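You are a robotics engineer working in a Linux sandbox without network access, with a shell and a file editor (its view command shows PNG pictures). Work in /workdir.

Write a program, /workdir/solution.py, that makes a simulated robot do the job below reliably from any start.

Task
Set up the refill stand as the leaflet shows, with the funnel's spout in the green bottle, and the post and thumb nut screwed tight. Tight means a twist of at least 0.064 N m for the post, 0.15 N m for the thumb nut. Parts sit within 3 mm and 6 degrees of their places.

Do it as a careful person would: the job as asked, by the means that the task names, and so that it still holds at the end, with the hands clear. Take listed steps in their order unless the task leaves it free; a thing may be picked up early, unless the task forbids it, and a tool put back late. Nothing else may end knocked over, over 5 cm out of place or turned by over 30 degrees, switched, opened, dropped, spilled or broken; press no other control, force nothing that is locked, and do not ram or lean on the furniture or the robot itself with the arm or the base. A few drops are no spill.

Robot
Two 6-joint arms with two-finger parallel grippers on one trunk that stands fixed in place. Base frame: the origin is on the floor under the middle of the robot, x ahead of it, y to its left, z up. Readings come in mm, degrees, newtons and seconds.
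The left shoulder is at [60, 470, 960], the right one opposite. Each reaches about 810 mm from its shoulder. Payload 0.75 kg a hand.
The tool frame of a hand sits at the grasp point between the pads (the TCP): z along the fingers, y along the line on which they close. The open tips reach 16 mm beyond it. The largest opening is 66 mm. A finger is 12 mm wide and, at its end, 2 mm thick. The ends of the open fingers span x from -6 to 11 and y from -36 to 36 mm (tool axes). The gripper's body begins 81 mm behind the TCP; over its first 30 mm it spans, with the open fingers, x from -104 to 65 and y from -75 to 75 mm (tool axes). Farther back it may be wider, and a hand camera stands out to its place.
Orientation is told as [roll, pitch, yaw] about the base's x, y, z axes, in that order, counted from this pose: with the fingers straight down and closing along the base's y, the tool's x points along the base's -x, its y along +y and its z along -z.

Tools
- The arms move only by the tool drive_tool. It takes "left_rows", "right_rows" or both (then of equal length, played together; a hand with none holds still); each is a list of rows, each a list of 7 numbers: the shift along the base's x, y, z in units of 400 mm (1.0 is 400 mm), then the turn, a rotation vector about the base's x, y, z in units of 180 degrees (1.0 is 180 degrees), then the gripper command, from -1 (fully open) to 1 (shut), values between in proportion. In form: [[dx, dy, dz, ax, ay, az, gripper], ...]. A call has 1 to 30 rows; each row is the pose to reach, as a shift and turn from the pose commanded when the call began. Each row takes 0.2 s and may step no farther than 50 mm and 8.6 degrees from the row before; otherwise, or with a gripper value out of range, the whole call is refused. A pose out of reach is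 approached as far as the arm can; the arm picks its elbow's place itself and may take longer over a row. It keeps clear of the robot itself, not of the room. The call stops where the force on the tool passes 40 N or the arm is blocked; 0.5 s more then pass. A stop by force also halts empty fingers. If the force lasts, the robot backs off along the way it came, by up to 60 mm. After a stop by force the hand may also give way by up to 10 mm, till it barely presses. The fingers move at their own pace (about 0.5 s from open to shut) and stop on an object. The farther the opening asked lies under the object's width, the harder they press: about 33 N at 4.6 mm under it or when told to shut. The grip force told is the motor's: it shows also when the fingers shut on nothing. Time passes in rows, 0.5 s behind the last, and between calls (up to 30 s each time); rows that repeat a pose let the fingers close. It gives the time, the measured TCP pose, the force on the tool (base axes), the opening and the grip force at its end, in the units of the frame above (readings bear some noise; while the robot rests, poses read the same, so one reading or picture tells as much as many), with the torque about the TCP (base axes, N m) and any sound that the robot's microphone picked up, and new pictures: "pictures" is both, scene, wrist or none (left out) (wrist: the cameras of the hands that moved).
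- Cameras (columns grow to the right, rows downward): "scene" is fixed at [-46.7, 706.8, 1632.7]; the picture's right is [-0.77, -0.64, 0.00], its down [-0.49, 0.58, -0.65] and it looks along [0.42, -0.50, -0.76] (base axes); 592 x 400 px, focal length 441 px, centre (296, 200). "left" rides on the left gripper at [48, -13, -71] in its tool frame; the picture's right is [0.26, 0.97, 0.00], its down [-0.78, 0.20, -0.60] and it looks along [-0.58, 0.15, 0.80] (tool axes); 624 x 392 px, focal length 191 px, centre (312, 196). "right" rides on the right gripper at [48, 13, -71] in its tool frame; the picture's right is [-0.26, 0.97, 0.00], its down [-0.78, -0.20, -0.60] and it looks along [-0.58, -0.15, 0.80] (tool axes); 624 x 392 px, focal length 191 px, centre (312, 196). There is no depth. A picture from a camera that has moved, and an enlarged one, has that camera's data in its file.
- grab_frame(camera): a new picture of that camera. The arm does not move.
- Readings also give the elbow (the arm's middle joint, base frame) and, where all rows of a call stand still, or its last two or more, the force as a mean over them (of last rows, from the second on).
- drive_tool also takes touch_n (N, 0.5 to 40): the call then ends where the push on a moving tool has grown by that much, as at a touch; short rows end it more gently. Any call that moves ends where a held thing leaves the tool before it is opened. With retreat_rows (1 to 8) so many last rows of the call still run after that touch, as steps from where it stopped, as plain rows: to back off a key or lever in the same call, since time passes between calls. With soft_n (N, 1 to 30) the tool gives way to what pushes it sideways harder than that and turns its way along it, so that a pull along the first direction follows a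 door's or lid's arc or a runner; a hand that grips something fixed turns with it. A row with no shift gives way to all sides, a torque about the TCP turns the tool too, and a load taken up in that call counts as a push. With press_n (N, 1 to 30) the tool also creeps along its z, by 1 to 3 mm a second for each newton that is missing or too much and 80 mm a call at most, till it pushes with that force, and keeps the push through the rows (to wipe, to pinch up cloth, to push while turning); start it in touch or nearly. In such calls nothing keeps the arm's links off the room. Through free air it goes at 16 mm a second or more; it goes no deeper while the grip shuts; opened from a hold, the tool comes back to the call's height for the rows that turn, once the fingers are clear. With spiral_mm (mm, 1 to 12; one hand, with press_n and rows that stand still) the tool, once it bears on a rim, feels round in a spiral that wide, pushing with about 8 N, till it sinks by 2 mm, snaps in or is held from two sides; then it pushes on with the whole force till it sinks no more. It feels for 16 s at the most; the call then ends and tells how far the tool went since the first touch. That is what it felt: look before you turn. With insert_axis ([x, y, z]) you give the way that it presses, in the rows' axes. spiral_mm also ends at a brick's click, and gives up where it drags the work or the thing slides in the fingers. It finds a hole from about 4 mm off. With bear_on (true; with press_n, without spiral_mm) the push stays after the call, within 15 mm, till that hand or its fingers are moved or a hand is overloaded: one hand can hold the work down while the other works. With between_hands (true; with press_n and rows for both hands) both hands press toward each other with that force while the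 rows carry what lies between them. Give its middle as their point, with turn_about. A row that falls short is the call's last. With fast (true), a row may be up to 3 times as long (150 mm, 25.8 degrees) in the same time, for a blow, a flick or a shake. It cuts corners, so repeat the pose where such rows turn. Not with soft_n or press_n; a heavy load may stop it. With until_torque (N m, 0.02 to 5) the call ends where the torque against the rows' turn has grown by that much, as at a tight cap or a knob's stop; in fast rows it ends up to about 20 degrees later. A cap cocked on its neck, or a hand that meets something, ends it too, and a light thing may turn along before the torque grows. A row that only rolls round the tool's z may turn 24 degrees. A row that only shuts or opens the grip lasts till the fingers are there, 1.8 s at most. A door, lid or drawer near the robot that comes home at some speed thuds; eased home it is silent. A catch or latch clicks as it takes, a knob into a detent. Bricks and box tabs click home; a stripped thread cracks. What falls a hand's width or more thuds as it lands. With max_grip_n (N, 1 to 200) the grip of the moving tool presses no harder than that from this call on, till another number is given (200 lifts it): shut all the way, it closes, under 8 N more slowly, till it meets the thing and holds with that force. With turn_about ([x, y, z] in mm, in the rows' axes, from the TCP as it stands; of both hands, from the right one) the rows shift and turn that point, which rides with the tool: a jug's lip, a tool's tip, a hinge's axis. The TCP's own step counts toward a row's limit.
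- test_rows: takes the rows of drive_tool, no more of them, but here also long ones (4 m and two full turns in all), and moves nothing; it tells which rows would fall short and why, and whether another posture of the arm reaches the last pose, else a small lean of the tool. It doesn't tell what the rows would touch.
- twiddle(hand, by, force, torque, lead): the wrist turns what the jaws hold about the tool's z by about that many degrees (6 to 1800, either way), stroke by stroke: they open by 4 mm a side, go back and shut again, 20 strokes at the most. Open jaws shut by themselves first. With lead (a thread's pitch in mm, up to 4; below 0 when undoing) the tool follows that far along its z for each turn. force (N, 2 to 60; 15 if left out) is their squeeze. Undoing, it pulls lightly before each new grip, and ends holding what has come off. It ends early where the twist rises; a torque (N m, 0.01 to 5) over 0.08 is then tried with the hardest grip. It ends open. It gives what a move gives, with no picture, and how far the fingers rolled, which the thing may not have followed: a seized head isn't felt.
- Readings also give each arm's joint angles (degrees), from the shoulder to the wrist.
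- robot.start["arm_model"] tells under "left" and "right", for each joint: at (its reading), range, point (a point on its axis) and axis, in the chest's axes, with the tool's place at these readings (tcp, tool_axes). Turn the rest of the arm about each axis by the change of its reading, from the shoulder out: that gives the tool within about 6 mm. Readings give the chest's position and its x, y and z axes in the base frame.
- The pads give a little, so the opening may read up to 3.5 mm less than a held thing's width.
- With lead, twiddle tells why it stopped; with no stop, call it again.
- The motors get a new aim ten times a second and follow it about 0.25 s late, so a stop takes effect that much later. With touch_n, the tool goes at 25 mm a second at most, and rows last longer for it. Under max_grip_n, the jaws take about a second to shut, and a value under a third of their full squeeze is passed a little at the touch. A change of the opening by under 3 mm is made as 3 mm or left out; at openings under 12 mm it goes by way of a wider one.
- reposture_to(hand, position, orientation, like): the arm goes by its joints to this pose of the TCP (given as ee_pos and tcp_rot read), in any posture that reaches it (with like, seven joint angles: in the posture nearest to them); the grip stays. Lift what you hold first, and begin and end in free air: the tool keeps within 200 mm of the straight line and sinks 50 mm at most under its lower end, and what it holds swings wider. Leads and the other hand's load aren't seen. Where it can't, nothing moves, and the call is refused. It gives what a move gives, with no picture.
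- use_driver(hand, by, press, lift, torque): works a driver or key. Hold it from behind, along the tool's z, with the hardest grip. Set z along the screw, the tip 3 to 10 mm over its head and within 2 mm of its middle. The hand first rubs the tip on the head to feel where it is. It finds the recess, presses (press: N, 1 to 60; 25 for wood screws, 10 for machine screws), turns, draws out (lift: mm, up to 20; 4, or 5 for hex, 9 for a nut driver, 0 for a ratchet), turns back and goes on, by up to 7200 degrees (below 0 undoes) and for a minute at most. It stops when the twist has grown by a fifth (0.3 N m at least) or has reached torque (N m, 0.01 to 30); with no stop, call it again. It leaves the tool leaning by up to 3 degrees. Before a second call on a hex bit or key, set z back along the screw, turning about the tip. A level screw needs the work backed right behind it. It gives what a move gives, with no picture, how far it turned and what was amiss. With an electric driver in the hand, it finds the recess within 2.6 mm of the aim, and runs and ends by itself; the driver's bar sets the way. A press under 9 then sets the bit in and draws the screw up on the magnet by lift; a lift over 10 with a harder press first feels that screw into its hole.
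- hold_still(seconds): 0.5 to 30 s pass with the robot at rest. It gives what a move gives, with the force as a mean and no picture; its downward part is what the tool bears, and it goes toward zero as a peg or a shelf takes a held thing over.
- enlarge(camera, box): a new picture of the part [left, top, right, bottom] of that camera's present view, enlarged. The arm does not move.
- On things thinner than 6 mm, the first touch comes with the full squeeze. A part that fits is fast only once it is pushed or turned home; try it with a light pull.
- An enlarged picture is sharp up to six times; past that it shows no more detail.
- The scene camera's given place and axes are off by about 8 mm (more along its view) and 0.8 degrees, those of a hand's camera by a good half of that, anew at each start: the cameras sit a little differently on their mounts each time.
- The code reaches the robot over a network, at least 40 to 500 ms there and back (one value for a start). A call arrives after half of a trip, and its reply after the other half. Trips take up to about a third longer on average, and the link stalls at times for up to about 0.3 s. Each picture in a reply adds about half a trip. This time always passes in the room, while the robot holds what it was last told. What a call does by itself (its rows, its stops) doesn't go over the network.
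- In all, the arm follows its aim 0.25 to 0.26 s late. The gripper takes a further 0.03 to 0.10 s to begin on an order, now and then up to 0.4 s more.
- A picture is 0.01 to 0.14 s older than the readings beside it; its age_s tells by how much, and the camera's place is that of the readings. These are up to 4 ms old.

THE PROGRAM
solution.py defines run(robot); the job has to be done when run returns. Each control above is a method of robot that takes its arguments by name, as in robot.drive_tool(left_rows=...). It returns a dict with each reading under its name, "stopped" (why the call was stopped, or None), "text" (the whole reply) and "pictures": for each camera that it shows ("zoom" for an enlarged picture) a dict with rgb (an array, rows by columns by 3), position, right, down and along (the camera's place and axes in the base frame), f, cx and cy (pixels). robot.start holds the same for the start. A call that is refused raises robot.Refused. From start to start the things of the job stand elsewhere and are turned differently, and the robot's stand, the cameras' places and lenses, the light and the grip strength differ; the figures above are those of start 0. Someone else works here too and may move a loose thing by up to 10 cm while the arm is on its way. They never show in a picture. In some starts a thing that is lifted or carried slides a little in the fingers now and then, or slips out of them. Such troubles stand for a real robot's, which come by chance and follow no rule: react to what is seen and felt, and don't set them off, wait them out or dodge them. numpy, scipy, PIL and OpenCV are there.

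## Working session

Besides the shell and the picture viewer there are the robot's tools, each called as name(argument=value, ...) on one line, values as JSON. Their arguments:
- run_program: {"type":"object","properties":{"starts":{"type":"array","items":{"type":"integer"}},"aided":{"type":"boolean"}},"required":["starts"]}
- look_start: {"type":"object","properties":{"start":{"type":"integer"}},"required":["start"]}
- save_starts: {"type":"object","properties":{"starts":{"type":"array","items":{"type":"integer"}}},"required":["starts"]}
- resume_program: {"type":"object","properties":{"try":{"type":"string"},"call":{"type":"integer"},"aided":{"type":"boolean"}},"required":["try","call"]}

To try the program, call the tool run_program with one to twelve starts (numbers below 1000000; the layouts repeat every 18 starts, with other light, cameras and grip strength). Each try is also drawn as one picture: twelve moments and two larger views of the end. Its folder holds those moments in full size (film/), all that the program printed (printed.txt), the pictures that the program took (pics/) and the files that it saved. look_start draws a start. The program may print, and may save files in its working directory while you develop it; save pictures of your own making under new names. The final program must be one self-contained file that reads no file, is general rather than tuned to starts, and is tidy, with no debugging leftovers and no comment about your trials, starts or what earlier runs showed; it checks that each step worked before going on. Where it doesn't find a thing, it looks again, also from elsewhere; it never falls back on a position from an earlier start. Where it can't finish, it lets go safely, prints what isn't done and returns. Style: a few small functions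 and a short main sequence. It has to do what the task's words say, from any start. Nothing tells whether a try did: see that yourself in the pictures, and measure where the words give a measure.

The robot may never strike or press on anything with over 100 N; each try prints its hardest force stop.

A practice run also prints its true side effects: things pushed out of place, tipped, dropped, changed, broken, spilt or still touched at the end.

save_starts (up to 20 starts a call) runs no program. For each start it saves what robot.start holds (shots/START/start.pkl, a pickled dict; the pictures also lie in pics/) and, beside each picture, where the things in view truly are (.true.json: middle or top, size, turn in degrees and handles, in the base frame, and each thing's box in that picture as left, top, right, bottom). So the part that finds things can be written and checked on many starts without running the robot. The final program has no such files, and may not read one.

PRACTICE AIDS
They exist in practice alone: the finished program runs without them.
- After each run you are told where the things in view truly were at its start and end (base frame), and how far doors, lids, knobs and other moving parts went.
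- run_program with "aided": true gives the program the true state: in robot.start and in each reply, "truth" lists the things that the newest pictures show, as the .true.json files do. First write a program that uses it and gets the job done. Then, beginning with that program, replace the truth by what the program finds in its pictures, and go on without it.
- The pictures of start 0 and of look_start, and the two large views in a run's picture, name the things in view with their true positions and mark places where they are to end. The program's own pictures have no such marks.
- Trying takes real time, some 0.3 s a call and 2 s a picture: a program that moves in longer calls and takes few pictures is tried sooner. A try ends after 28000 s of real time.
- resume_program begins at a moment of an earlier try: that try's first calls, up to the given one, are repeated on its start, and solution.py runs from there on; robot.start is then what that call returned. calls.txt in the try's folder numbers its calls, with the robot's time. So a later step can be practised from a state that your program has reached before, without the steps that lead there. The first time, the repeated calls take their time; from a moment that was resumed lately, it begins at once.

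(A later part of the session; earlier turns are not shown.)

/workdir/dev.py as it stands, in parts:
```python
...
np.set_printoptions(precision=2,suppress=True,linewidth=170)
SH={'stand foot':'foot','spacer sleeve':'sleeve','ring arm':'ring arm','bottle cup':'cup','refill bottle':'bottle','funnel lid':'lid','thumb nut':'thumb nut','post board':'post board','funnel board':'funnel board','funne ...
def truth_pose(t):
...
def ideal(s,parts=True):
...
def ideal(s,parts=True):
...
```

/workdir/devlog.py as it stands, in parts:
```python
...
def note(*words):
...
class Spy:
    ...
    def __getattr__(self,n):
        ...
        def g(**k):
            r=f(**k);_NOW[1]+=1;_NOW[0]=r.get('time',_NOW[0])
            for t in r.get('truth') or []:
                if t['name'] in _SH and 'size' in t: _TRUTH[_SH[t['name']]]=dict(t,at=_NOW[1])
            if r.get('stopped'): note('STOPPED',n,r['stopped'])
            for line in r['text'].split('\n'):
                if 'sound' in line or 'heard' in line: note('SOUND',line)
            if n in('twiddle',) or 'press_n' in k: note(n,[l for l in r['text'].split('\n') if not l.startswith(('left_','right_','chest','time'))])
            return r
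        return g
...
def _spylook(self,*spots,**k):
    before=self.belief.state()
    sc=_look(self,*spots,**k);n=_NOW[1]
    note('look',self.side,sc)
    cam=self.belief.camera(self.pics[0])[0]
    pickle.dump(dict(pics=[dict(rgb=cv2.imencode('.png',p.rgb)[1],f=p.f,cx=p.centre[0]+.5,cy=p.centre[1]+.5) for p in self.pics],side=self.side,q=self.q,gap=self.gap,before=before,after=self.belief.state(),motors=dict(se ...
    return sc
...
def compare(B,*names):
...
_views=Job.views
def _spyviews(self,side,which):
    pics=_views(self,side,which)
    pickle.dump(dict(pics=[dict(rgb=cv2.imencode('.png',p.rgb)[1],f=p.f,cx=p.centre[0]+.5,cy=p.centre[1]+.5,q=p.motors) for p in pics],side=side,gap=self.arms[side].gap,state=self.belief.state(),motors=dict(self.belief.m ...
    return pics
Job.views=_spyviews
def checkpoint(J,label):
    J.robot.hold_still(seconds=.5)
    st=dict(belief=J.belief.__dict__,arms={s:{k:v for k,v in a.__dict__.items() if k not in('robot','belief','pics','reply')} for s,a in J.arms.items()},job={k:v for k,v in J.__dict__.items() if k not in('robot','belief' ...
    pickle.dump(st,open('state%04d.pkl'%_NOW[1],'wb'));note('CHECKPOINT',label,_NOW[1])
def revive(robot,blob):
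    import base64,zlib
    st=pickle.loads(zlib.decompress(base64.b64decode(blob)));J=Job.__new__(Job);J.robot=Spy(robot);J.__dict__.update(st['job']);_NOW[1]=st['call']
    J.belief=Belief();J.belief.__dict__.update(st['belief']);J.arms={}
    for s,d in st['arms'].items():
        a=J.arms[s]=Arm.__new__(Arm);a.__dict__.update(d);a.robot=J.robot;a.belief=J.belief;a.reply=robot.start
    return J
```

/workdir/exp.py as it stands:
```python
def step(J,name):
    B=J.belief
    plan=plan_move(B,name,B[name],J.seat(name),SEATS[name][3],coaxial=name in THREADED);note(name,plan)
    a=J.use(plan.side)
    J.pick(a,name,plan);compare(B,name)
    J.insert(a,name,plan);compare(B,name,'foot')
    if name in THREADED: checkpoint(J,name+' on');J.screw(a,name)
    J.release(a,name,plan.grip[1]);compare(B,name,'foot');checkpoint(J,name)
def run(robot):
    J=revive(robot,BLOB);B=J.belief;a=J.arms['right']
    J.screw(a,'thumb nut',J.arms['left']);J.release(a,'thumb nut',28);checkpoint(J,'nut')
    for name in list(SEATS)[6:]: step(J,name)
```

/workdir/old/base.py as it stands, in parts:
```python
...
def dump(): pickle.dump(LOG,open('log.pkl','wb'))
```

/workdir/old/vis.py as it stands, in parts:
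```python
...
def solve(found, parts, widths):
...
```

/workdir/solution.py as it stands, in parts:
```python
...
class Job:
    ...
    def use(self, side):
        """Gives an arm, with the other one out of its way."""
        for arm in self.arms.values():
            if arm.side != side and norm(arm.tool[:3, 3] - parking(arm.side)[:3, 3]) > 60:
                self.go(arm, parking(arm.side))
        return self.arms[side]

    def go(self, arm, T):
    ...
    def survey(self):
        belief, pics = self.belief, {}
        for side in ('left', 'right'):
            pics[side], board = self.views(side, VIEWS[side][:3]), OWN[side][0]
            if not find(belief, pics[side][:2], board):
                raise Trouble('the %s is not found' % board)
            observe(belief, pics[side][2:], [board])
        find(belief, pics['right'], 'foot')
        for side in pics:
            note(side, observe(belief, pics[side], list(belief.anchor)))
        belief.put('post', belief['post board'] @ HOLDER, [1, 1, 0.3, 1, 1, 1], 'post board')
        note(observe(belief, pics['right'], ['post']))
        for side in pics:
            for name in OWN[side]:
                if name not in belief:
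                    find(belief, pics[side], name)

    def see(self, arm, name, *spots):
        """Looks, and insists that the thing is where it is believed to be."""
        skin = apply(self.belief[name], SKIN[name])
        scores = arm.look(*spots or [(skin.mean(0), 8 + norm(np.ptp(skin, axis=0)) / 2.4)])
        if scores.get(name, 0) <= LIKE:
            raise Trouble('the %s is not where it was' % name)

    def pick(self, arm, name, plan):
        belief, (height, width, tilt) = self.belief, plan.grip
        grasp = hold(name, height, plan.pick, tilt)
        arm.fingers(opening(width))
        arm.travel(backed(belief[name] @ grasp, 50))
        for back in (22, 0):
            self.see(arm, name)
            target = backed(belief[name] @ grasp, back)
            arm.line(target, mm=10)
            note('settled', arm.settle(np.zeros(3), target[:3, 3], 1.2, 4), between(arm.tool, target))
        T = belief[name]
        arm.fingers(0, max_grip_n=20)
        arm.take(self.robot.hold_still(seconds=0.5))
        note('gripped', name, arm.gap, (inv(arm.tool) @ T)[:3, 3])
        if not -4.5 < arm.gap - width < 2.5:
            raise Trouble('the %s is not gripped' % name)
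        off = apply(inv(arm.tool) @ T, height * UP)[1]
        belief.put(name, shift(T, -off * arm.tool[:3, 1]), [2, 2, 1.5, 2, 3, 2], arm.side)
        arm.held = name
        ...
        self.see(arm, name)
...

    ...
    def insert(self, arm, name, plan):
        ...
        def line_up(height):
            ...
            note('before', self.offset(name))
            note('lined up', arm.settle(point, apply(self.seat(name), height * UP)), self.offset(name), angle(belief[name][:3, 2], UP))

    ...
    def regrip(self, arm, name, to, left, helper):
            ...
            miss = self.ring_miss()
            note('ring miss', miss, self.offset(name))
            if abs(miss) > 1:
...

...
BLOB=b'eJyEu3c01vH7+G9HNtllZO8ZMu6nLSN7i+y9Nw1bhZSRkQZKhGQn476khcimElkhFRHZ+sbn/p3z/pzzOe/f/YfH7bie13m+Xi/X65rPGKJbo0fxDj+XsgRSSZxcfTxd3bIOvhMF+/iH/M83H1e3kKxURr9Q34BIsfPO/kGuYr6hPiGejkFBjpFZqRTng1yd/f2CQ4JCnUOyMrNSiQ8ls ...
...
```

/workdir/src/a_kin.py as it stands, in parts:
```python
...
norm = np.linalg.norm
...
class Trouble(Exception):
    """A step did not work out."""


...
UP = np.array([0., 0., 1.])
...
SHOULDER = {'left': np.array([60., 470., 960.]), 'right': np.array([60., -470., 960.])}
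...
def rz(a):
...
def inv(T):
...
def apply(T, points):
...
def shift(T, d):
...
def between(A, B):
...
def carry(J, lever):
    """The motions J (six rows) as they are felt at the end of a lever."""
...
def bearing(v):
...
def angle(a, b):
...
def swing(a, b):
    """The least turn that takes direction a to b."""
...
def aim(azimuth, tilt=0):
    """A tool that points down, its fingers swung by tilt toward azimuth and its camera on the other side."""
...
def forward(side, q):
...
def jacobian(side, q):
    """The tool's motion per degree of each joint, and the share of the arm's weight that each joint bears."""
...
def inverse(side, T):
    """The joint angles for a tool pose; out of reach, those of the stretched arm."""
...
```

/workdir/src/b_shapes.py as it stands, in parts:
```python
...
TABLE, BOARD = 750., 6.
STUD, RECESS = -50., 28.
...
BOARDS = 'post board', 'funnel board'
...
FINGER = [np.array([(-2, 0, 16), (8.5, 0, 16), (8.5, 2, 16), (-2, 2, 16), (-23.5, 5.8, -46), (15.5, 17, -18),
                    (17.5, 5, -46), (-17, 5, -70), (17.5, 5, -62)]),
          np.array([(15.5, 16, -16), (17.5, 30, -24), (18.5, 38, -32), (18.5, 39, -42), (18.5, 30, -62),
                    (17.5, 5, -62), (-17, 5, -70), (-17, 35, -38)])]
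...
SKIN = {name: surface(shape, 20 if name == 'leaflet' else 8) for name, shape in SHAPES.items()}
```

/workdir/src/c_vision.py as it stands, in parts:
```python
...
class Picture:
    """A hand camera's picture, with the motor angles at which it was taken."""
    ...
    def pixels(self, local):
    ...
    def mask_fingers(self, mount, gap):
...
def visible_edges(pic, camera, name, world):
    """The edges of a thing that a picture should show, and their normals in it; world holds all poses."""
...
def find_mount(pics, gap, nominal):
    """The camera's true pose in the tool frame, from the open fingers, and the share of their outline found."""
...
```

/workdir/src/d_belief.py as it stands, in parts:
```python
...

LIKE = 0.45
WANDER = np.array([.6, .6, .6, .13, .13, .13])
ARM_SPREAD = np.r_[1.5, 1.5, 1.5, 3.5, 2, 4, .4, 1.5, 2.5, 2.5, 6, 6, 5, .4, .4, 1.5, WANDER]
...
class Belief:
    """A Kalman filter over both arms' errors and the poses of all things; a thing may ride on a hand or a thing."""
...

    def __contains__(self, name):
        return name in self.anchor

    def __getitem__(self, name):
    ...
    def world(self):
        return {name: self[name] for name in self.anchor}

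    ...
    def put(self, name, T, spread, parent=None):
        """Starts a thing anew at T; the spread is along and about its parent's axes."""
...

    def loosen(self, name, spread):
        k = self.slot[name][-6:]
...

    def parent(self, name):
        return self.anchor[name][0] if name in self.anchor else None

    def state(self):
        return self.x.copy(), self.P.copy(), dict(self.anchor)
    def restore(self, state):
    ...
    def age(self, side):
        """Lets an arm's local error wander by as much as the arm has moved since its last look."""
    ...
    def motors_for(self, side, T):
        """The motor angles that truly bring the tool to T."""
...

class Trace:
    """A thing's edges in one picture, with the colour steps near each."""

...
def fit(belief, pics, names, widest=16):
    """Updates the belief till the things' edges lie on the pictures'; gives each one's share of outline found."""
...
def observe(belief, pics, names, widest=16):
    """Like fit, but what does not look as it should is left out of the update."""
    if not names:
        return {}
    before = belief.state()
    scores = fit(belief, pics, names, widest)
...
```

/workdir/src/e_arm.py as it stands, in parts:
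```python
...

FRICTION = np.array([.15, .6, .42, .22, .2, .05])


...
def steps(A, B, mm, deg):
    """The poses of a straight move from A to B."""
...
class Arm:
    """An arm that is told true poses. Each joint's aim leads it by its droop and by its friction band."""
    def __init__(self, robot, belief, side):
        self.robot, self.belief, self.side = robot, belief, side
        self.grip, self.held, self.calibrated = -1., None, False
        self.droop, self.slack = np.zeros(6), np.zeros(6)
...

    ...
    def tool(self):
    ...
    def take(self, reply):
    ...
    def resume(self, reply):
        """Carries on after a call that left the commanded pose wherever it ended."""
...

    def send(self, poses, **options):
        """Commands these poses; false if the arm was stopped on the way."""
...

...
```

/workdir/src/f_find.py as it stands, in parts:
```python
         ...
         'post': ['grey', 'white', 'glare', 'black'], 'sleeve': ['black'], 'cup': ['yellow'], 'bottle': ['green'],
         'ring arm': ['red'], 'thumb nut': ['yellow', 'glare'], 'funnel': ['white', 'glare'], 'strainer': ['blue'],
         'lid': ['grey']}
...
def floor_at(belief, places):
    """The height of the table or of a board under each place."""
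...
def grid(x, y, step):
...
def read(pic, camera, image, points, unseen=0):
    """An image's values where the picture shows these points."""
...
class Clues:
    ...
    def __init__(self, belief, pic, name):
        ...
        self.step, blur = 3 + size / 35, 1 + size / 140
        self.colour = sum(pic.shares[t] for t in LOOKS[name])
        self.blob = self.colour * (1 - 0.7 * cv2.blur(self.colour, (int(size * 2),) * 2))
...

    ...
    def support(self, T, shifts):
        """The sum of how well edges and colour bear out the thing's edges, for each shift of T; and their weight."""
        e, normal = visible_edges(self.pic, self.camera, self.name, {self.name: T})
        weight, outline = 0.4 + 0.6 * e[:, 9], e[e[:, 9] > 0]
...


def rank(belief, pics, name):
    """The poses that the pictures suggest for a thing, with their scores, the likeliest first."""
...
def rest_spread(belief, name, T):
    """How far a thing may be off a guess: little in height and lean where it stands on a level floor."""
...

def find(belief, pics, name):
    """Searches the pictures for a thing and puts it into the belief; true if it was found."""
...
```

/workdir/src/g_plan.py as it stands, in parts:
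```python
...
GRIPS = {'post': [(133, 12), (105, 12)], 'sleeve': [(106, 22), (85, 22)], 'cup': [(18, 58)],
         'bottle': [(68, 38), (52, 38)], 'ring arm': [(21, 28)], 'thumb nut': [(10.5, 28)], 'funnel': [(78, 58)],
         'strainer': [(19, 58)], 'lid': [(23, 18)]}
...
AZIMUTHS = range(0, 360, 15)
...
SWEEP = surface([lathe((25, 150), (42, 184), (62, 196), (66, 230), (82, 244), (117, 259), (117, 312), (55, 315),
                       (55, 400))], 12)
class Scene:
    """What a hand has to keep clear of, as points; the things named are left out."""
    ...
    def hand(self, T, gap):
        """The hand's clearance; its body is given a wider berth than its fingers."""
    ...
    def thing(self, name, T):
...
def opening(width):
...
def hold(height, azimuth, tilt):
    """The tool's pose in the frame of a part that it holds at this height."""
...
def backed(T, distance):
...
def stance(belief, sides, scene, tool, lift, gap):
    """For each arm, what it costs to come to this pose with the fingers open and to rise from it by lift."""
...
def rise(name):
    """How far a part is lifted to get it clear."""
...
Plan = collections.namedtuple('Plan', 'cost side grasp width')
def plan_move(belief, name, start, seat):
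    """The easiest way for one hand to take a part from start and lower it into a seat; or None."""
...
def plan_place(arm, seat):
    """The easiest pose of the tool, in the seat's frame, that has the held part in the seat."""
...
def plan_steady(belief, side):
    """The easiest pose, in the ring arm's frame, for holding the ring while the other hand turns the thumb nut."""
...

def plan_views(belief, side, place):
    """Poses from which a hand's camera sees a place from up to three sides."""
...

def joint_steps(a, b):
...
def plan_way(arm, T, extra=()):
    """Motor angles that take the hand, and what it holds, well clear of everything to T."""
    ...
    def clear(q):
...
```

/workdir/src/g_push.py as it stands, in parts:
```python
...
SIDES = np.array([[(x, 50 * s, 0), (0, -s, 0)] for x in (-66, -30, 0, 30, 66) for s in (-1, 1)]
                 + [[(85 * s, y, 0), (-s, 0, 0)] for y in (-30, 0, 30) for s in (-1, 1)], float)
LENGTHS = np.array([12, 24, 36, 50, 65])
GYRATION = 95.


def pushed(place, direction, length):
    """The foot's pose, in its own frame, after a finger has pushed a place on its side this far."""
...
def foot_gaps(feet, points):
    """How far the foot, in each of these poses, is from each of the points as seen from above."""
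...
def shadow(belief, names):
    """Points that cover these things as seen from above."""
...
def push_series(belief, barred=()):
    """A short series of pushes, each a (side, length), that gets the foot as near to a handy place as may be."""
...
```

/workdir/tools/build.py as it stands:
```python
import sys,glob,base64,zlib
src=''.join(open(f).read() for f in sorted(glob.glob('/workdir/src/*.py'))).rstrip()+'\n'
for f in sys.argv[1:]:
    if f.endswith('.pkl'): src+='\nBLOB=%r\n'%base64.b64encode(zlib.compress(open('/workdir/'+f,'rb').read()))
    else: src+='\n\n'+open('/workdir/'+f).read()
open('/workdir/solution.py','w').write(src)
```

```bash
cd /workdir && cat > src/h_job.py <<'E'
# ---------------------------------------------------------------- the job

class Seat(collections.namedtuple('Seat', 'mate local drop')):
    """A place on another thing, and how far a part sinks into it from the first touch."""

    def pose(self, belief):
        return belief[self.mate] @ self.local

    def raised(self, height):
        return Seat(self.mate, shift(self.local, height * UP), self.drop - height)


SEATS = {name: Seat(mate, pose([x, 0, z]), drop) for name, mate, x, z, drop in [
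    ('post', 'foot', STUD, 16, 14), ('sleeve', 'foot', STUD, 16, 166), ('cup', 'foot', RECESS, 10.5, 6),
    ('bottle', 'cup', 0, 4, 20), ('ring arm', 'foot', STUD, 134, 48), ('thumb nut', 'foot', STUD, 164, 18),
    ('funnel', 'ring arm', RECESS - STUD, -39.7, 50), ('strainer', 'funnel', 0, 73.7, 10), ('lid', 'strainer', 0, 15, 6)]}
HOLDERS = {'post': Seat('post board', pose([-45, 65, BOARD]), 45), 'funnel': Seat('funnel board', pose([55, 60, 14]), 48)}
# For each threaded part: the length of its thread and the twist that it is given, in N m.
THREADS = {'post': (4, 0.14), 'thumb nut': (7, 0.26)}
OWN = {'right': ['post board', 'foot', 'post', 'sleeve', 'ring arm', 'thumb nut'],
       'left': ['funnel board', 'leaflet', 'cup', 'bottle', 'strainer', 'funnel', 'lid']}
VIEWS = {'right': [(260, -300, 0, 0), (330, -310, 0, 12), (290, -130, 20, 8), (250, -400, -15, 5), (400, -200, 10, 10)],
         'left': [(260, 200, 0, 0), (330, 210, 0, 12), (290, 70, -20, 8), (250, 300, 15, 5), (400, 130, -10, 10)]}


def parking(side):
    return pose([240, 0.95 * SHOULDER[side][1], 1070], aim(0))


def overview(side):
    return [pose([x, y, 1040], aim(azimuth, tilt)) for x, y, azimuth, tilt in VIEWS[side]]


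class Job:
    def __init__(self, robot):
        self.belief, self.done = Belief(), []
        self.arms = {side: Arm(robot, self.belief, side) for side in SHOULDER}

    # ---- looking

    def use(self, side):
        """Gives an arm, with the other one out of its way."""
        for arm in self.arms.values():
            if arm.side != side and norm(arm.tool[:3, 3] - parking(arm.side)[:3, 3]) > 60:
                arm.travel(parking(arm.side))
        return self.arms[side]

    def views(self, side, poses):
        arm, pics = self.use(side), []
        if not arm.held:
            arm.fingers(66)
        for T in poses:
            arm.travel(T)
            arm.calibrate()
            pics += arm.pictures()
        return pics

    def survey(self):
        belief, pics = self.belief, {}
        belief.anchor.clear()
        for side in ('left', 'right'):
            pics[side], board = self.views(side, overview(side)[:3]), OWN[side][0]
            if not find(belief, pics[side][:2], board):
                pics[side] += self.views(side, overview(side)[3:])
                if not find(belief, pics[side], board):
                    raise Trouble('the %s is not found' % board)
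            observe(belief, pics[side][2:], [board])
        find(belief, pics['right'], 'foot')
        for side in pics:
            observe(belief, pics[side], list(belief.anchor))
        for side in pics:
            for name in OWN[side]:
                if name not in belief:
                    find(belief, pics[side], name, self.hints(name))
        for side in pics:
            missing = [name for name in OWN[side] if name not in belief]
            pics[side] += self.views(side, overview(side)[3:]) if missing else []
            for name in missing:
                find(belief, pics[side], name, self.hints(name))

    def hints(self, name):
        """The seats in which a part may be sitting."""
        seats = [HOLDERS.get(name), SEATS.get(name) if len(self.done) and name == self.next_part() else None]
        return [seat.pose(self.belief) for seat in seats if seat and seat.mate in self.belief]

    def next_part(self):
        return next((name for name in SEATS if name not in self.done), None)

    def review(self, name):
        """Looks round where a thing was, then from afar, and finds anew whatever is not where it was."""
        belief = self.belief
        place = middle(belief, name) if name in belief else belief[OWN['right' if name in OWN['right'] else 'left'][0]][:3, 3]
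        sides = sorted(SHOULDER, key=lambda side: norm(place - SHOULDER[side]))
        for side, poses in [(sides[0], plan_views(belief, sides[0], place))] + [(s, overview(s)[::2]) for s in sides]:
            pics = self.views(side, poses)
            belief.age(side)
            scores = observe(belief, pics, [n for n in belief.anchor if n != 'leaflet'])
            note('review', name, scores)
            for n in ['foot'] + [n for n in SEATS if n not in self.done]:
                if scores.get(n, n != name) < SURE:
                    find(belief, pics, n, self.hints(n))
            if name in belief and 'foot' in belief:
                return
        raise Trouble('the %s is not found' % name)

    def see(self, arm, name, place=None):
        """Looks, and insists that the thing is about where it is believed to be."""
        belief = self.belief
        if arm.held:
            belief.loosen(arm.held, [1, .3, 1, .5, 2, .5])
        size = 8 + norm(np.ptp(SKIN[name], axis=0)) / 2.4
        score = arm.look((middle(belief, name), size) if place is None else (place, 45)).get(name, 0)
        if score < SURE:
            before = belief.state()
            belief.loosen(name, [8, 1, 8, 3, 12, 3] if name == arm.held else [8, 8, .5, .5, .5, 6])
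            again = observe(belief, arm.pics, [name]).get(name, 0)
            note('again', name, again)
            if again < max(LIKE, score + 0.05):
                belief.restore(before)
                if score < LIKE:
                    raise Trouble('the %s is not where it was' % name, name)

    def offset(self, name, seat):
        """A part's pose in the frame of a seat."""
        return inv(seat.pose(self.belief)) @ self.belief[name]

    def sits(self, name, seat):
        T = self.offset(name, seat)
        note('sits', name, T[:3, 3], angle(T[:3, 2], UP), bearing(T[:, 0]))
        return norm(T[:2, 3]) < 2.5 and abs(T[2, 3]) < 2.8 and angle(T[:3, 2], UP) < 5

    # ---- the foot

    def push(self, side, length):
        """Pushes the foot with the shut fingers; false if no hand can get there."""
        belief, (place, direction) = self.belief, SIDES[side]
        plan = plan_push(belief, place, direction, length)
        if not plan:
            return False
        arm, start = self.use(plan.side), plan.grasp
        arm.fingers(0)
        arm.travel(shift(belief['foot'] @ start, 45 * UP))
        for height in (20, 0):
            self.see(arm, 'foot')
            arm.reach(shift(belief['foot'] @ start, height * UP), 2)
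        foot = belief['foot']
        gone = arm.shove(foot @ start, foot[:3, :3] @ direction, STANDOFF + length) - STANDOFF
        arm.line(shift(arm.tool, 55 * UP), mm=15)
        belief.move('foot', foot @ pushed(place, direction, max(gone, 0)))
        note('pushed', side, length, gone, belief['foot'][:3, 3], bearing(belief['foot'][:, 0]))
        belief.loosen('foot', [6, 6, .1, .1, .1, 5])
        self.see(arm, 'foot')
        note('   seen', belief['foot'][:3, 3], bearing(belief['foot'][:, 0]))
        return True

    def place_foot(self):
        """Frees the foot of parts that touch it, and brings it to where both hands can work on it."""
        belief, barred = self.belief, []
        if 'foot' not in belief:
            self.review('foot')
        for name in GRIPS:
            if name in belief and foot_gaps(belief['foot'], shadow(belief, [name])).min() < 8:
                self.set_aside(name)
        for _ in range(30):
            series = push_series(belief, barred)
            if not series:
                break
            barred = [] if self.push(*series[0]) else barred + [series[0][0]]

    # ---- moving parts

    def approach(self, arm, name, grasp, width, extra=()):
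        """Brings the open fingers round a thing, looking twice on the way."""
        arm.fingers(opening(width))
        arm.travel(backed(self.belief[name] @ grasp, 50), extra)
        for back in (22, 0):
            self.see(arm, name)
            arm.reach(backed(self.belief[name] @ grasp, back), 1.2)

    def pick(self, name, plan):
        belief, arm = self.belief, self.use(plan.side)
        self.approach(arm, name, plan.grasp, plan.width)
        T = belief[name]
        if not -4.5 < arm.squeeze(GRIP) - plan.width < 2.5:
            raise Trouble('the %s is not gripped' % name, name)
        off = (inv(arm.tool) @ T @ plan.grasp)[1, 3]
        belief.put(name, shift(T, -off * arm.tool[:3, 1]), [2, 2, 1.5, 2, 3, 2], arm.side)
        arm.held, arm.width = name, plan.width
        arm.must(arm.line(shift(arm.tool, rise(name) * UP), mm=10))
        self.see(arm, name)
        note('in hand', (inv(arm.tool) @ belief[name])[:3, 3], (inv(arm.tool) @ belief[name])[:3, 2], arm.gap)
        return arm

    def over(self, arm, seat, height):
        """The tool's pose that has the held part upright at this height over a seat."""
        T = self.offset(arm.held, seat)
        R = np.eye(3) if arm.held == 'ring arm' else swing(T[:3, 2], UP) @ T[:3, :3]
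        return seat.pose(self.belief) @ pose(height * UP, R) @ inv(self.belief[arm.held]) @ arm.tool

    def insert(self, arm, seat):
        """Lines the held part up over a seat and lowers it; where it stops short, lifts it a little and tries anew."""
        belief, name = self.belief, arm.held

        def height():
            return self.offset(name, seat)[2, 3]

        def look():
            self.see(arm, name, apply(seat.pose(belief), seat.drop * UP))

        if norm(self.offset(name, seat)[:2, 3]) > 6 or height() > seat.drop + 40:
            arm.travel(seat.raised(seat.drop + 22).pose(belief) @ plan_place(arm, seat))
        look()
        for _ in range(5):
            level = min(height(), seat.drop)
            arm.must(arm.line(self.over(arm, seat, level + 7), mm=6, free=level == seat.drop))
            look()
            miss = arm.settle((inv(arm.tool) @ belief[name])[:3, 3], apply(seat.pose(belief), (level + 3) * UP))
            note('lined up', miss, self.offset(name, seat)[:3, 3], angle(self.offset(name, seat)[:3, 2], UP))
            last = np.inf
            while 0.5 < height() < last - 1.2:
                last = height()
                target = apply(seat.pose(belief), max(last - 14, -7) * UP)
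                arm.must(arm.line(shift(arm.tool, target - belief[name][:3, 3]), mm=7, free=False))
                note('down', self.offset(name, seat)[:3, 3], arm.reply[arm.side + '_force'])
            belief.loosen(name, np.ones(6))
            look()
            note('seen', self.offset(name, seat)[:3, 3], angle(self.offset(name, seat)[:3, 2], UP))
            if height() < max(2.5, min(5, seat.drop / 3)):
                return
        raise Trouble('the %s does not go in' % name, name)

    def release(self, arm, parent):
        name, T = arm.held, self.belief[arm.held]
        arm.ease()
        arm.fingers(opening(arm.width))
        arm.held = None
        self.belief.put(name, T, [1.5, 1.5, 2, 1.5, 1.5, 2], parent)
        arm.line(backed(arm.tool, 50), mm=12)
        self.see(arm, name)

    def spots(self, name):
        """Free seats on the table and the boards, the handiest first."""
        belief, out = self.belief, [HOLDERS[name]] if name in HOLDERS else []
        places = grid((max(240, shadow(belief, BOARDS)[:, 0].min()), 480), (-350, 350), 15)
        rim = places[:, None] + [rz(a)[:, 0] * (np.abs(SKIN[name][:, 0]).max() + 10) for a in range(0, 360, 30)]
        places[:, 2] = floor_at(belief, places)
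        tubes = [seat.pose(belief)[:3, 3] for seat in HOLDERS.values()]
        others = np.vstack([shadow(belief, [n for n in belief.anchor if n not in (name, *BOARDS)]), *tubes])
        room = cKDTree(others[:, :2]).query(places[:, :2])[0] - np.abs(SKIN[name][:, 0]).max()
        score = np.minimum(room, 70) - norm(places - belief[name][:3, 3], axis=1) / 12
        score[(np.ptp(floor_at(belief, rim), axis=1) > 0) | (room < 15)] = -np.inf
        while len(out) < 6 and score.max() > -np.inf and name not in HOLDERS:
            place = places[score.argmax()]
            out.append(Seat('post board', inv(belief['post board']) @ pose(place), 3))
            score[norm(places - place, axis=1) < 60] = -np.inf
        return out

    def set_aside(self, name, then=None):
        """Stands a part upright on a free spot, from which it can be brought to the seat then."""
        belief = self.belief
        for spot in self.spots(name):
            plan = plan_move(belief, name, belief[name], spot)
            note('aside', spot.pose(belief)[:3, 3], plan and plan[:2])
            if plan and (then is None or plan_move(belief, name, spot.pose(belief), then)):
                arm = self.pick(name, plan)
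                self.insert(arm, spot)
                return self.release(arm, None)
        raise Trouble('no hand can take the %s' % name, name)

    def fetch(self, name, seat):
        """Gives an arm that holds the part so that it can go into the seat."""
        for arm in self.arms.values():
            if arm.held == name:
                return arm
        plan = plan_move(self.belief, name, self.belief[name], seat)
        if not plan:
            self.set_aside(name, seat)
            plan = plan_move(self.belief, name, self.belief[name], seat)
        if not plan:
            raise Trouble('no hand can bring the %s to its place' % name, name)
        note('plan', name, plan[:2], angle(plan.grasp[:3, 2], -UP))
        return self.pick(name, plan)

    def mount(self, name):
        seat = SEATS[name].raised(THREADS.get(name, [0])[0])
        if name not in self.belief:
            self.review(name)
        if any(arm.held for arm in self.arms.values()) or not self.sits(name, seat):
            arm = self.fetch(name, seat)
            self.insert(arm, seat)
            self.release(arm, 'foot')
            if not self.sits(name, seat):
                raise Trouble('the %s does not sit right' % name, name)
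        self.belief.put(name, self.belief[name], [.5, .5, .5, .5, .5, 1], 'foot')

    # ---- screwing

    def ring_miss(self):
        """How far the ring is beside the line from the post to the recess."""
        return apply(self.offset('ring arm', SEATS['ring arm']), [RECESS - STUD, 0, 0])[1]

    def centre_ring(self, helper):
        belief = self.belief
        belief.loosen('ring arm', [0, 0, .1, .5, .5, 1.5])
        helper.look((apply(belief['foot'], [RECESS, 0, 110]), 55))
        note('ring miss', self.ring_miss())
        if abs(self.ring_miss()) > 0.8:
            helper.settle(np.zeros(3), helper.tool[:3, 3] - self.ring_miss() * belief['foot'][:3, 1], 0.6, 3)

    def regrip(self, arm, name, roll, left, helper):
        """Opens, turns the wrist back, and grips again right on the axis, with left mm of thread to go."""
        belief, (height, width) = self.belief, GRIPS[name][0]
        arm.fingers(width + 14)
        arm.roll(roll)
        belief.loosen('foot', [2, 2, .05, .05, .05, 1.5])
        belief.loosen(name, [0, 0, 1 if helper else 0.2, 0, 0, 0])
        if helper:
            self.centre_ring(helper)
        self.see(arm, 'foot', apply(SEATS[name].pose(belief), height * UP))
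        miss = arm.settle(8 * UP, apply(SEATS[name].pose(belief), (height + left + 0.5) * UP), 0.6, 4)
        note('regrip', miss, self.offset(name, SEATS[name])[:3, 3])
        if abs(arm.squeeze(200) - width + 1) > 2.5:
            raise Trouble('the %s is not gripped' % name, name)

    def screw(self, name):
        belief, seat, (length, twist) = self.belief, SEATS[name], THREADS[name]
        arm, helper, (height, width) = self.use('right'), self.arms['left'] if name != 'post' else None, GRIPS[name][0]
        left = np.clip(self.offset(name, seat)[2, 3], 0, length) if helper else length
        belief.put(name, seat.raised(left).pose(belief), [.3, .3, 1, .5, .5, 1], 'foot')
        self.approach(arm, name, plan_twist(belief, arm.side, name), width)
        if helper:
            self.approach(helper, 'ring arm', plan_steady(belief, helper.side), 46, [apply(belief['post'], SWEEP)])
            if abs(helper.squeeze(8) - 45) > 4:
                raise Trouble('the ring is not gripped', 'ring arm')
        home = seat.pose(belief)[:3, 3]
        for _ in range(length + 5):
            self.regrip(arm, name, -150, left, helper)
            creep = (seat.pose(belief)[:3, 3] - home) * [1, 1, 0]
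            free = arm.roll(150, -UP - creep * min(0.6, 4 / (norm(creep) + 1e-6)), until_torque=0.4 * twist)
            note('stroke', free, arm.q[5], creep, arm.reply['right_moment'])
            if not free:
                break
            belief.move(name, shift(belief[name], -min(left, 1) * UP))
            left = max(0, left - 1)
        self.regrip(arm, name, -30, 0, helper)
        reached = arm.tighten(twist)
        arm.fingers(opening(width))
        belief.loosen('foot', [2, 2, .05, .05, .05, 1.5])
        if helper:
            helper.fingers(66)
            helper.line(backed(helper.tool, 50), mm=12)
            belief.loosen('ring arm', [0, 0, .1, .5, .5, 1.5])
            self.see(helper, 'ring arm')
            helper.travel(parking(helper.side), [apply(belief['post'], SWEEP)])
            note('ring miss', self.ring_miss())
        else:
            belief.put(name, seat.pose(belief), [.3, .3, .3, .3, .3, 1], 'foot')
        arm.line(backed(arm.tool, 50), mm=12)
        self.see(arm, 'foot')
        if reached < 0.7 * twist or not self.sits(name, seat):
            raise Trouble('the %s is not tight' % name, name)

    # ---- coping

    def free_hands(self):
        """Notes what has left the fingers, and draws the empty hands back."""
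        belief = self.belief
        for arm in self.arms.values():
            arm.pause()
            if arm.held and abs(arm.gap - arm.width + 1) > 4:
                T = belief[arm.held]
                belief.put(arm.held, pose([T[0, 3], T[1, 3], TABLE + BOARD]), [20, 20, 3, 8, 8, 8])
                arm.held = None
            if not arm.held:
                arm.fingers(min(66, arm.gap + 16))
            if arm.held or arm.tool[2, 3] < 1000:
                arm.line(shift(arm.tool, 15 * UP) if arm.held else backed(arm.tool, 45), mm=12)

    def attempt(self, step, *args):
        """Does a step; after a trouble, looks again and repeats it."""
        lost = None
        for tries in range(6):
            try:
                if tries:
                    self.free_hands()
                    if lost and not any(arm.held for arm in self.arms.values()):
                        self.review(lost)
                return step(*args)
            except Trouble as trouble:
                print('Trying again: %s.' % trouble.args[0])
                note('TROUBLE', trouble.args)
                lost = trouble.args[1] if len(trouble.args) > 1 else lost or (args or [None])[0]
        raise Trouble('it keeps going wrong')


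def run(robot):
    job = Job(robot)
    try:
        job.attempt(job.survey)
        job.attempt(job.place_foot)
        for name in SEATS:
            job.attempt(job.mount, name)
            job.done.append(name)
            if name in THREADS:
                job.attempt(job.screw, name)
        job.use(None)
        print('The refill stand is set up.')
    except Trouble:
        print('Not done:', ', '.join(name for name in SEATS if name not in job.done))
E
python3 - <<'E'
from tools.sub import sub
sub('a','''    """A step did not work out."""''','''    """A step did not work out; tells why, and which thing should be looked for anew."""''')
sub('d',"LIKE = 0.45\n","LIKE, SURE = 0.45, 0.62\n")
sub('d','''    def loosen(self, name, spread):''','''    def move(self, name, T):
        """Moves a thing, and what rides on it, without changing how sure its pose is."""
        parent, local = self.anchor[name]
        self.x[self.slot[name]] = between(local, inv(self[parent]) @ T if parent else T)

    def loosen(self, name, spread):''')
sub('d','''    def __contains__(self, name):
        return name in self.anchor
''','''    def __contains__(self, name):
        return name in SHOULDER or name in self.anchor and self.anchor[name][0] in (None, *SHOULDER, *self.anchor)
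''')
sub('d',"return {name: self[name] for name in self.anchor}","return {name: self[name] for name in self.anchor if name in self}")
sub('d','''    def parent(self, name):
        return self.anchor[name][0] if name in self.anchor else None

''','')
sub('d','''class Trace:''','''def middle(belief, name):
    return apply(belief[name], SKIN[name].mean(0))


class Trace:''')
sub('d','''    if not names:
        return {}
    before = belief.state()''','''    before, names = belief.state(), [n for n in names if n in belief]''')
# arm
s=open('src/e_arm.py').read()
s=s[:s.index('    def send(self')]+'''    def must(self, done):
        if not done:
            raise Trouble('the %s arm was stopped' % self.side)

    def pause(self):
        self.take(self.robot.hold_still(seconds=0.5))

    def send(self, poses, **options):
        """Commands these poses; false if the arm was stopped on the way."""
        while poses:
            rows = [[*between(self.sent, T) / np.repeat([400, 180], 3), self.grip] for T in poses[:30]]
            try:
                reply = self.robot.drive_tool(**{self.side + '_rows': rows}, **options)
            except self.robot.Refused as refusal:
                raise Trouble('a move was refused: %s' % refusal)
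            self.take(reply)
            self.sent, poses = poses[:30][-1], poses[30:]
            if reply['stopped']:
                self.resume(reply)
                return False
        return True

    def play(self, path, free=True, share=1.):
        """Runs through these motor angles. Only a move in free air teaches the droop."""
        start, last, slack, poses = self.q, self.q, self.slack, [self.sent]
        for q in path:
            slack, last = np.clip(slack + (q - last) / 0.05, -1, 1), q
            lead = self.droop + FRICTION * (self.slack + share * (slack - self.slack))
            poses += steps(poses[-1], forward(self.side, q + lead), 49, 8.4)
        done = self.send(poses[1:] + poses[-1:])
        if done and free:
            lead = inverse(self.side, self.sent) - self.q
            self.slack = np.where(np.abs(self.q - start) > 0.3, slack, np.clip((lead - self.droop) / FRICTION, -1, 1))
            self.droop = lead - FRICTION * self.slack
        else:
            self.slack = slack
        return done

    def ease(self):
        """Stops pressing."""
        self.play([self.q], free=False)

    def line(self, T, mm=20, free=True):
        return self.play([self.belief.motors_for(self.side, P) for P in steps(self.tool, T, mm, 6)], free)

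    def settle(self, point, target, within=0.6, tries=8):
        """Brings a point of the tool's frame onto a target by the three large joints, which move most finely."""
        weight = np.array([1, 1, 0.4])
        for _ in range(tries):
            miss = (target - apply(self.tool, point)) * weight
            if norm(miss) < within:
                break
            J = carry(jacobian(self.side, self.q)[0], self.tool[:3, :3] @ point)[:3, :3] * weight[:, None]
            change = 0.8 * np.linalg.solve(J.T @ J + 0.5 * np.eye(3), J.T @ miss)
            self.must(self.play([self.q + np.r_[change, 0, 0, 0]], share=0.6))
        return norm((target - apply(self.tool, point)) * weight)

    def reach(self, T, within):
        """Goes straight to T and insists on getting there."""
        droop = self.droop
        self.must(self.line(T, mm=10))
        if norm(T[:3, 3] - self.tool[:3, 3]) > 12 or self.settle(np.zeros(3), T[:3, 3], within, 4) > 3.5:
            self.droop = droop
            note('short by', between(self.tool, T))
            raise Trouble('something is in the way of the %s hand' % self.side)

    def shove(self, start, direction, length):
        """Pushes along a line from the pose start, step by step; gives how far the tool got."""
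        droop, gone = self.droop, 0
        for _ in range(length // 10 + 4):
            moved = self.line(shift(start, min(gone + 12, length) * direction), mm=6)
            gone, lag = (self.tool[:3, 3] - start[:3, 3]) @ direction, forward(self.side, self.q + self.droop - droop)
            note('shove', gone, between(shift(start, gone * direction), self.tool), between(self.tool, lag)[:3], self.reply[self.side + '_force'])
            if not moved or gone > length - 3 or norm(between(self.tool, lag)[:3]) > 55:
                break
        self.droop = droop
        self.line(shift(self.tool, 4 * UP - 8 * direction), mm=6)
        return gone

    def fingers(self, gap, **options):
        grip, self.grip = self.grip, float(np.clip(1 - gap / 33, -1, 1))
        if grip != self.grip or options:
            self.send([self.sent], **options)

    def squeeze(self, force):
        """Shuts the fingers; gives the width of what they hold."""
        self.fingers(0, max_grip_n=force)
        self.pause()
        return self.gap

    def roll(self, to, move=np.zeros(3), **options):
        """Turns the last joint to this angle, while the tool shifts by move; false if it was stopped."""
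        by = to - inverse(self.side, self.sent)[5]
        shares = np.linspace(0, 1, int(abs(by) / 23) + 2)[1:]
        return self.send([shift(self.sent @ pose(R=rz(by * s)), s * move) for s in shares], **options)

    def tighten(self, twist):
        """Turns on in small steps till this twist is felt or the fingers slip; gives the largest twist."""
        felt = []
        while len(felt) < 9 and max(felt, default=0) < twist:
            self.roll(inverse(self.side, self.sent)[5] + 7)
            self.pause()
            felt.append(self.reply[self.side + '_moment'][2])
        note('twist', np.array(felt))
        return max(felt)

    def travel(self, T, extra=()):
        if all(board in self.belief for board in BOARDS):
            return self.must(self.play(plan_way(self, T, extra)))
        if self.tool[2, 3] < 1000:
            self.must(self.line(shift(self.tool, (1040 - self.tool[2, 3]) * UP), mm=40))
        self.must(self.play(joint_steps(self.q, self.belief.motors_for(self.side, T))))

    def shots(self, *spots):
        """A wide picture and one enlarged on each spot, a (place, radius)."""
        self.pause()
        wide = Picture(self.robot.grab_frame(camera=self.side)['pictures'][self.side], self.side, self.q)
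        pics, camera = [wide], self.belief.camera(wide)[0]
        for place, radius in spots:
            local = apply(inv(camera), place)
            half = np.clip(wide.f * radius / max(local[2], 1), 33, 130) * wide.size / wide.size[1]
            centre = np.clip(wide.pixels(local), half, wide.size - half)
            corners = [int(v) for v in np.r_[centre - half, centre + half]]
            pics.append(Picture(self.robot.enlarge(camera=self.side, box=corners)['pictures']['zoom'], self.side, self.q))
        return pics

    def pictures(self, *spots):
        return [pic.mask_fingers(self.belief.mount[self.side], self.gap) for pic in self.shots(*spots)]

    def look(self, *spots):
        """Updates the belief from new pictures; gives how well each thing in view looks as it should."""
        self.pics = self.pictures(*spots)
        self.belief.age(self.side)
        return observe(self.belief, self.pics, [n for n in self.belief.anchor if n != 'leaflet'])

    def calibrate(self):
        """Finds, once, how the camera sits on the hand."""
        if not self.calibrated:
            pics = self.shots((self.tool[:3, 3], 45))
            self.belief.mount[self.side], found = find_mount(pics, self.gap, self.belief.mount[self.side])
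            self.calibrated = found > 0.7


'''
open('src/e_arm.py','w').write(s)
sub('e',"self.grip, self.held, self.calibrated = -1., None, False","self.grip, self.held, self.width, self.calibrated = None, None, 0, False")
sub('e',"self.grip, self.held, self.width, self.calibrated = None,","self.grip, self.held, self.width, self.calibrated = -1.,")
sub('e',"FRICTION = np.array([.15, .6, .42, .22, .2, .05])","FRICTION = np.array([.15, .6, .42, .22, .2, .05])\nGRIP = 20")
sub('g_plan','''def plan_views(''','''def plan_twist(belief, side, name):
    """The pose, in a threaded part's frame, in which the last joint is on its axis and in the middle of its range."""
    options = [pose((GRIPS[name][0][0] + 8.5) * UP, aim(a)) for a in AZIMUTHS]
    return min(options, key=lambda G: abs(belief.motors_for(side, belief[name] @ G)[5]))


def plan_views(''')
sub('g_push',"GYRATION = 95.\n","GYRATION = 95.\nSTANDOFF = 9\n")
open('src/g_push.py','a').write('''def plan_push(belief, place, direction, length):
    """The easiest pose of a hand, in the foot's frame, from which it pushes this place with shut fingers; or None."""
    foot, scene, best = belief['foot'], Scene(belief, 'foot'), Plan(np.inf, None, None, None)
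    for tilt, azimuth in itertools.product((0, 12, -12, 25, 38), AZIMUTHS):
        R = aim(azimuth, tilt)
        finger = np.vstack([FINGER[0][:4] * [1, s, 1] + d for s in (-1, 1) for d in (0, [0, 4.5, -10])]) @ R.T
        tip = place - direction * (STANDOFF + (finger @ direction).max()) - R[:, 2] * 16 * (1 - np.abs(direction))
        start = pose([tip[0], tip[1], 8.5 - finger[:, 2].min()], R)
        cost = abs(tilt) / 6 + 4 * max(0, -R[:, 2] @ direction)
        for way in (0, (STANDOFF + length) / 2, STANDOFF + length):
            if np.min(cost) < best.cost:
                cost = cost + stance(belief, list(SHOULDER), scene, foot @ shift(start, way * direction), 50, 0) / 3
        if np.min(cost) < best.cost and Scene.solid(belief, 'foot', foot @ start):
            best = Plan(cost.min(), list(SHOULDER)[cost.argmin()], start, 0)
    return best if best.side else None


''')
sub('g_push'," and Scene.solid(belief, 'foot', foot @ start)","")
# finder
s=open('src/f_find.py').read()
s=s[:s.index('def find(belief')]+'''def overlaps(belief, name):
    """Whether a part would take up the room of another thing."""
    others = np.vstack([apply(T, SKIN[n]) for n, T in belief.world().items() if n != name])
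    others = others[others[:, 2] > TABLE + BOARD + 3]
    return (cKDTree(others).query(apply(belief[name], SKIN[name]))[0] < 4.5).mean() > 0.3


def find(belief, pics, name, hints=()):
    """Searches the pictures for a thing, at the hinted poses first, and puts it into the belief if it is found."""
    belief.anchor.pop(name, None)
    start, best = belief.state(), (0.5, None)
    for T in hints:
        belief.put(name, T, [1.5, 1.5, 2, 1.5, 1.5, 3])
        share = fit(belief, pics, [name]).get(name, 0)
        note('hint', name, share)
        if share > SURE:
            return True
        belief.restore(start)
    ranked = rank(belief, pics, name)
    for score, T in ranked[:4]:
        if score > max(0.33, 0.85 * ranked[0][0]):
            belief.put(name, T, rest_spread(belief, name, T))
            share = fit(belief, pics, [name], 3 + np.ptp(SKIN[name], axis=0).max() / 50).get(name, 0)
            if share * min(1, 0.5 + score) > best[0] and not (name in GRIPS and overlaps(belief, name)):
                best = share * min(1, 0.5 + score), belief.state()
            belief.restore(start)
    belief.restore(best[1] or start)
    note('find', name, np.array([r[0] for r in ranked[:4]]), round(best[0], 2))
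    return best[1] is not None


'''
open('src/f_find.py','w').write(s)
sub('f',"visible_edges(self.pic, self.camera, self.name, {self.name: T})","visible_edges(self.pic, self.camera, self.name, {**self.blinds, self.name: T})")
sub('f',"        self.colour = sum(","        self.blinds = {n: T for n, T in belief.world().items() if n != 'leaflet' and name in GRIPS}\n        self.colour = sum(")
sub('f',"'funnel': ['white', 'glare']","'funnel': ['white', 'glare', 'grey']")
E
python3 - <<'E'
s=open('/workdir/devlog.py').read()
s=s[:s.index('def checkpoint(J,label):')]+'''def checkpoint(J,label):
    J.arms['left'].robot.hold_still(seconds=.5)
    st=dict(belief=J.belief.__dict__,arms={s:{k:v for k,v in a.__dict__.items() if k not in('robot','belief','pics','reply')} for s,a in J.arms.items()},job={k:v for k,v in J.__dict__.items() if k not in('belief','arms')},call=_NOW[1])
    pickle.dump(st,open('state%04d.pkl'%_NOW[1],'wb'));note('CHECKPOINT',label,_NOW[1])
def revive(robot,blob):
    import base64,zlib
    st=pickle.loads(zlib.decompress(base64.b64decode(blob)));J=Job.__new__(Job);J.__dict__.update(st['job']);_NOW[1]=st['call']
    J.belief=Belief();J.belief.__dict__.update(st['belief']);J.arms={}
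    for s,d in st['arms'].items():
        a=J.arms[s]=Arm.__new__(Arm);a.__dict__.update(d);a.robot=robot;a.belief=J.belief;a.reply=robot.start
    return J
_attempt=Job.attempt
def _spyattempt(self,step,*args):
    key=(step.__name__,)+args
    if key in self.__dict__.setdefault('past',[]):
        if args and step.__name__=='mount' and args[0] in self.done: self.done.remove(args[0])
        return
    note('STEP',*key)
    r=_attempt(self,step,*args);self.past.append(key)
    compare(self.belief,*(args+('foot',) if key[0]!='survey' else ()));checkpoint(self,' '.join(key));return r
Job.attempt=_spyattempt
_free=Job.free_hands
def _spyfree(self):
    compare(self.belief,*[n for n in self.belief.world() if n not in self.done and n in _TRUTH and norm(apply(self.belief[n],(SKIN[n].max(0)+SKIN[n].min(0))/2)-_TRUTH[n]['centre'])>12]or['foot'])
    checkpoint(self,'trouble');_free(self)
Job.free_hands=_spyfree
_run=run;_Job=Job
def run(robot):
    global Job
    robot=Spy(robot)
    if 'BLOB' in globals():
        J=revive(robot,BLOB)
        if 'experiment' in globals(): return experiment(J)
        Job=lambda r:J
    try: _run(robot)
    finally: note('END cpu',_time.process_time())
'''
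s=s.replace("    pics=_views(self,side,which)\n","    pics=_views(self,side,which)\n")
s=s.replace("if n in('twiddle',) or 'press_n' in k: note(n,[l for l in r['text'].split('\\n') if not l.startswith(('left_','right_','chest','time'))])","pass")
s=s.replace("if r.get('stopped'): note(","if r.get('stopped') and 'torque grew' not in r['stopped']: note(")
s=s.replace("cv2.imencode('.png',p.rgb)[1]","cv2.imencode('.png',p.rgb,[16,1])[1]")
open('/workdir/devlog.py','w').write(s)
E
cd /workdir; cat > t11.py <<'E'
from dev import *
for s in (0,1,2,13,16):
    B=ideal(s)
    for k in range(14):
        ser=push_series(B)
        if not ser: break
        i,L=ser[0];t=time.time();p=plan_push(B,*SIDES[i],L)
        print(s,i,L,p and (round(p.cost,1),p.side,apply(p.grasp,[3,0,16]),round(angle(p.grasp[:3,2],-UP))),SIDES[i][0],round(time.time()-t,1))
        B.put('foot',B['foot']@pushed(*SIDES[i],L),[1]*6)
E
python3 t11.py; df -h /workdir | tail -1
```

```text
0 1 65 (np.float64(7.3), 'right', array([-66.76,  65.56,   9.64]), 12) [-66.  50.   0.] 0.6
0 8 65 (np.float64(3.6), 'right', array([ 66. , -64.5,   8.5]), 0) [ 66. -50.   0.] 0.6
0 1 65 (np.float64(3.3), 'right', array([-69. ,  61. ,   8.5]), 0) [-66.  50.   0.] 0.6
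0 8 65 (np.float64(5.2), 'right', array([ 63.17, -66.01,   9.64]), 12) [ 66. -50.   0.] 0.7
0 8 50 (np.float64(6.2), 'right', array([ 63.17, -66.01,   9.64]), 12) [ 66. -50.   0.] 0.6
1 12 36 (np.float64(7.4), 'right', array([-102.21,    2.83,    9.64]), 12) [-85.   0.   0.] 0.6
1 2 65 (np.float64(7.8), 'right', array([-28.53, -64.66,   9.64]), 12) [-30. -50.   0.] 0.5
2 10 50 (np.float64(7.4), 'left', array([-98.42, -32.54,   9.64]), 12) [-85. -30.   0.] 0.6
2 12 12 (np.float64(5.2), 'right', array([-97.2 ,  -2.83,   9.54]), 12) [-85.   0.   0.] 0.6
2 2 36 (np.float64(3.0), 'left', array([-32.6 , -67.38,   8.5 ]), 0) [-30. -50.   0.] 0.7
13 9 65 (np.float64(6.3), 'right', array([66.76, 67.41,  9.54]), 12) [66. 50.  0.] 0.5
13 0 36 (np.float64(2.9), 'right', array([-69. , -65.5,   8.5]), 0) [-66. -50.   0.] 0.5
13 9 65 (np.float64(2.9), 'right', array([68.6 , 67.13,  8.5 ]), 0) [66. 50.  0.] 0.4
13 0 36 (np.float64(2.9), 'right', array([-67.5 , -67.01,   8.5 ]), 0) [-66. -50.   0.] 0.5
13 9 50 (np.float64(2.9), 'right', array([65.22, 64.35,  8.5 ]), 0) [66. 50.  0.] 0.4
13 0 65 (np.float64(3.6), 'right', array([-63. , -61. ,   8.5]), 0) [-66. -50.   0.] 0.6
13 9 65 (np.float64(2.9), 'right', array([69. , 65.5,  8.5]), 0) [66. 50.  0.] 0.5
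13 0 50 (np.float64(5.0), 'right', array([-63.07, -61.  ,   9.64]), 12) [-66. -50.   0.] 0.5
13 9 65 (np.float64(2.9), 'right', array([63. , 61. ,  8.5]), 0) [66. 50.  0.] 0.5
13 0 36 (np.float64(5.9), 'right', array([-63.46, -63.42,   9.64]), 12) [-66. -50.   0.] 0.5
16 15 50 (np.float64(8.2), 'right', array([96.  , 32.93,  9.54]), 12) [85. 30.  0.] 0.5
16 10 12 (np.float64(2.9), 'right', array([-99.33, -31.5 ,   8.5 ]), 0) [-85. -30.   0.] 0.5
16 8 36 (np.float64(2.9), 'right', array([ 63. , -65.5,   8.5]), 0) [ 66. -50.   0.] 0.5
16 1 36 (np.float64(2.9), 'right', array([-63. ,  65.5,   8.5]), 0) [-66.  50.   0.] 0.5
/dev/vda        252G  2.5G   79G   4% /
```

```bash
cd /workdir && python3 tools/build.py devlog.py && python3 -m pyflakes solution.py 2>/dev/null | head
```

```text
(no output)
```

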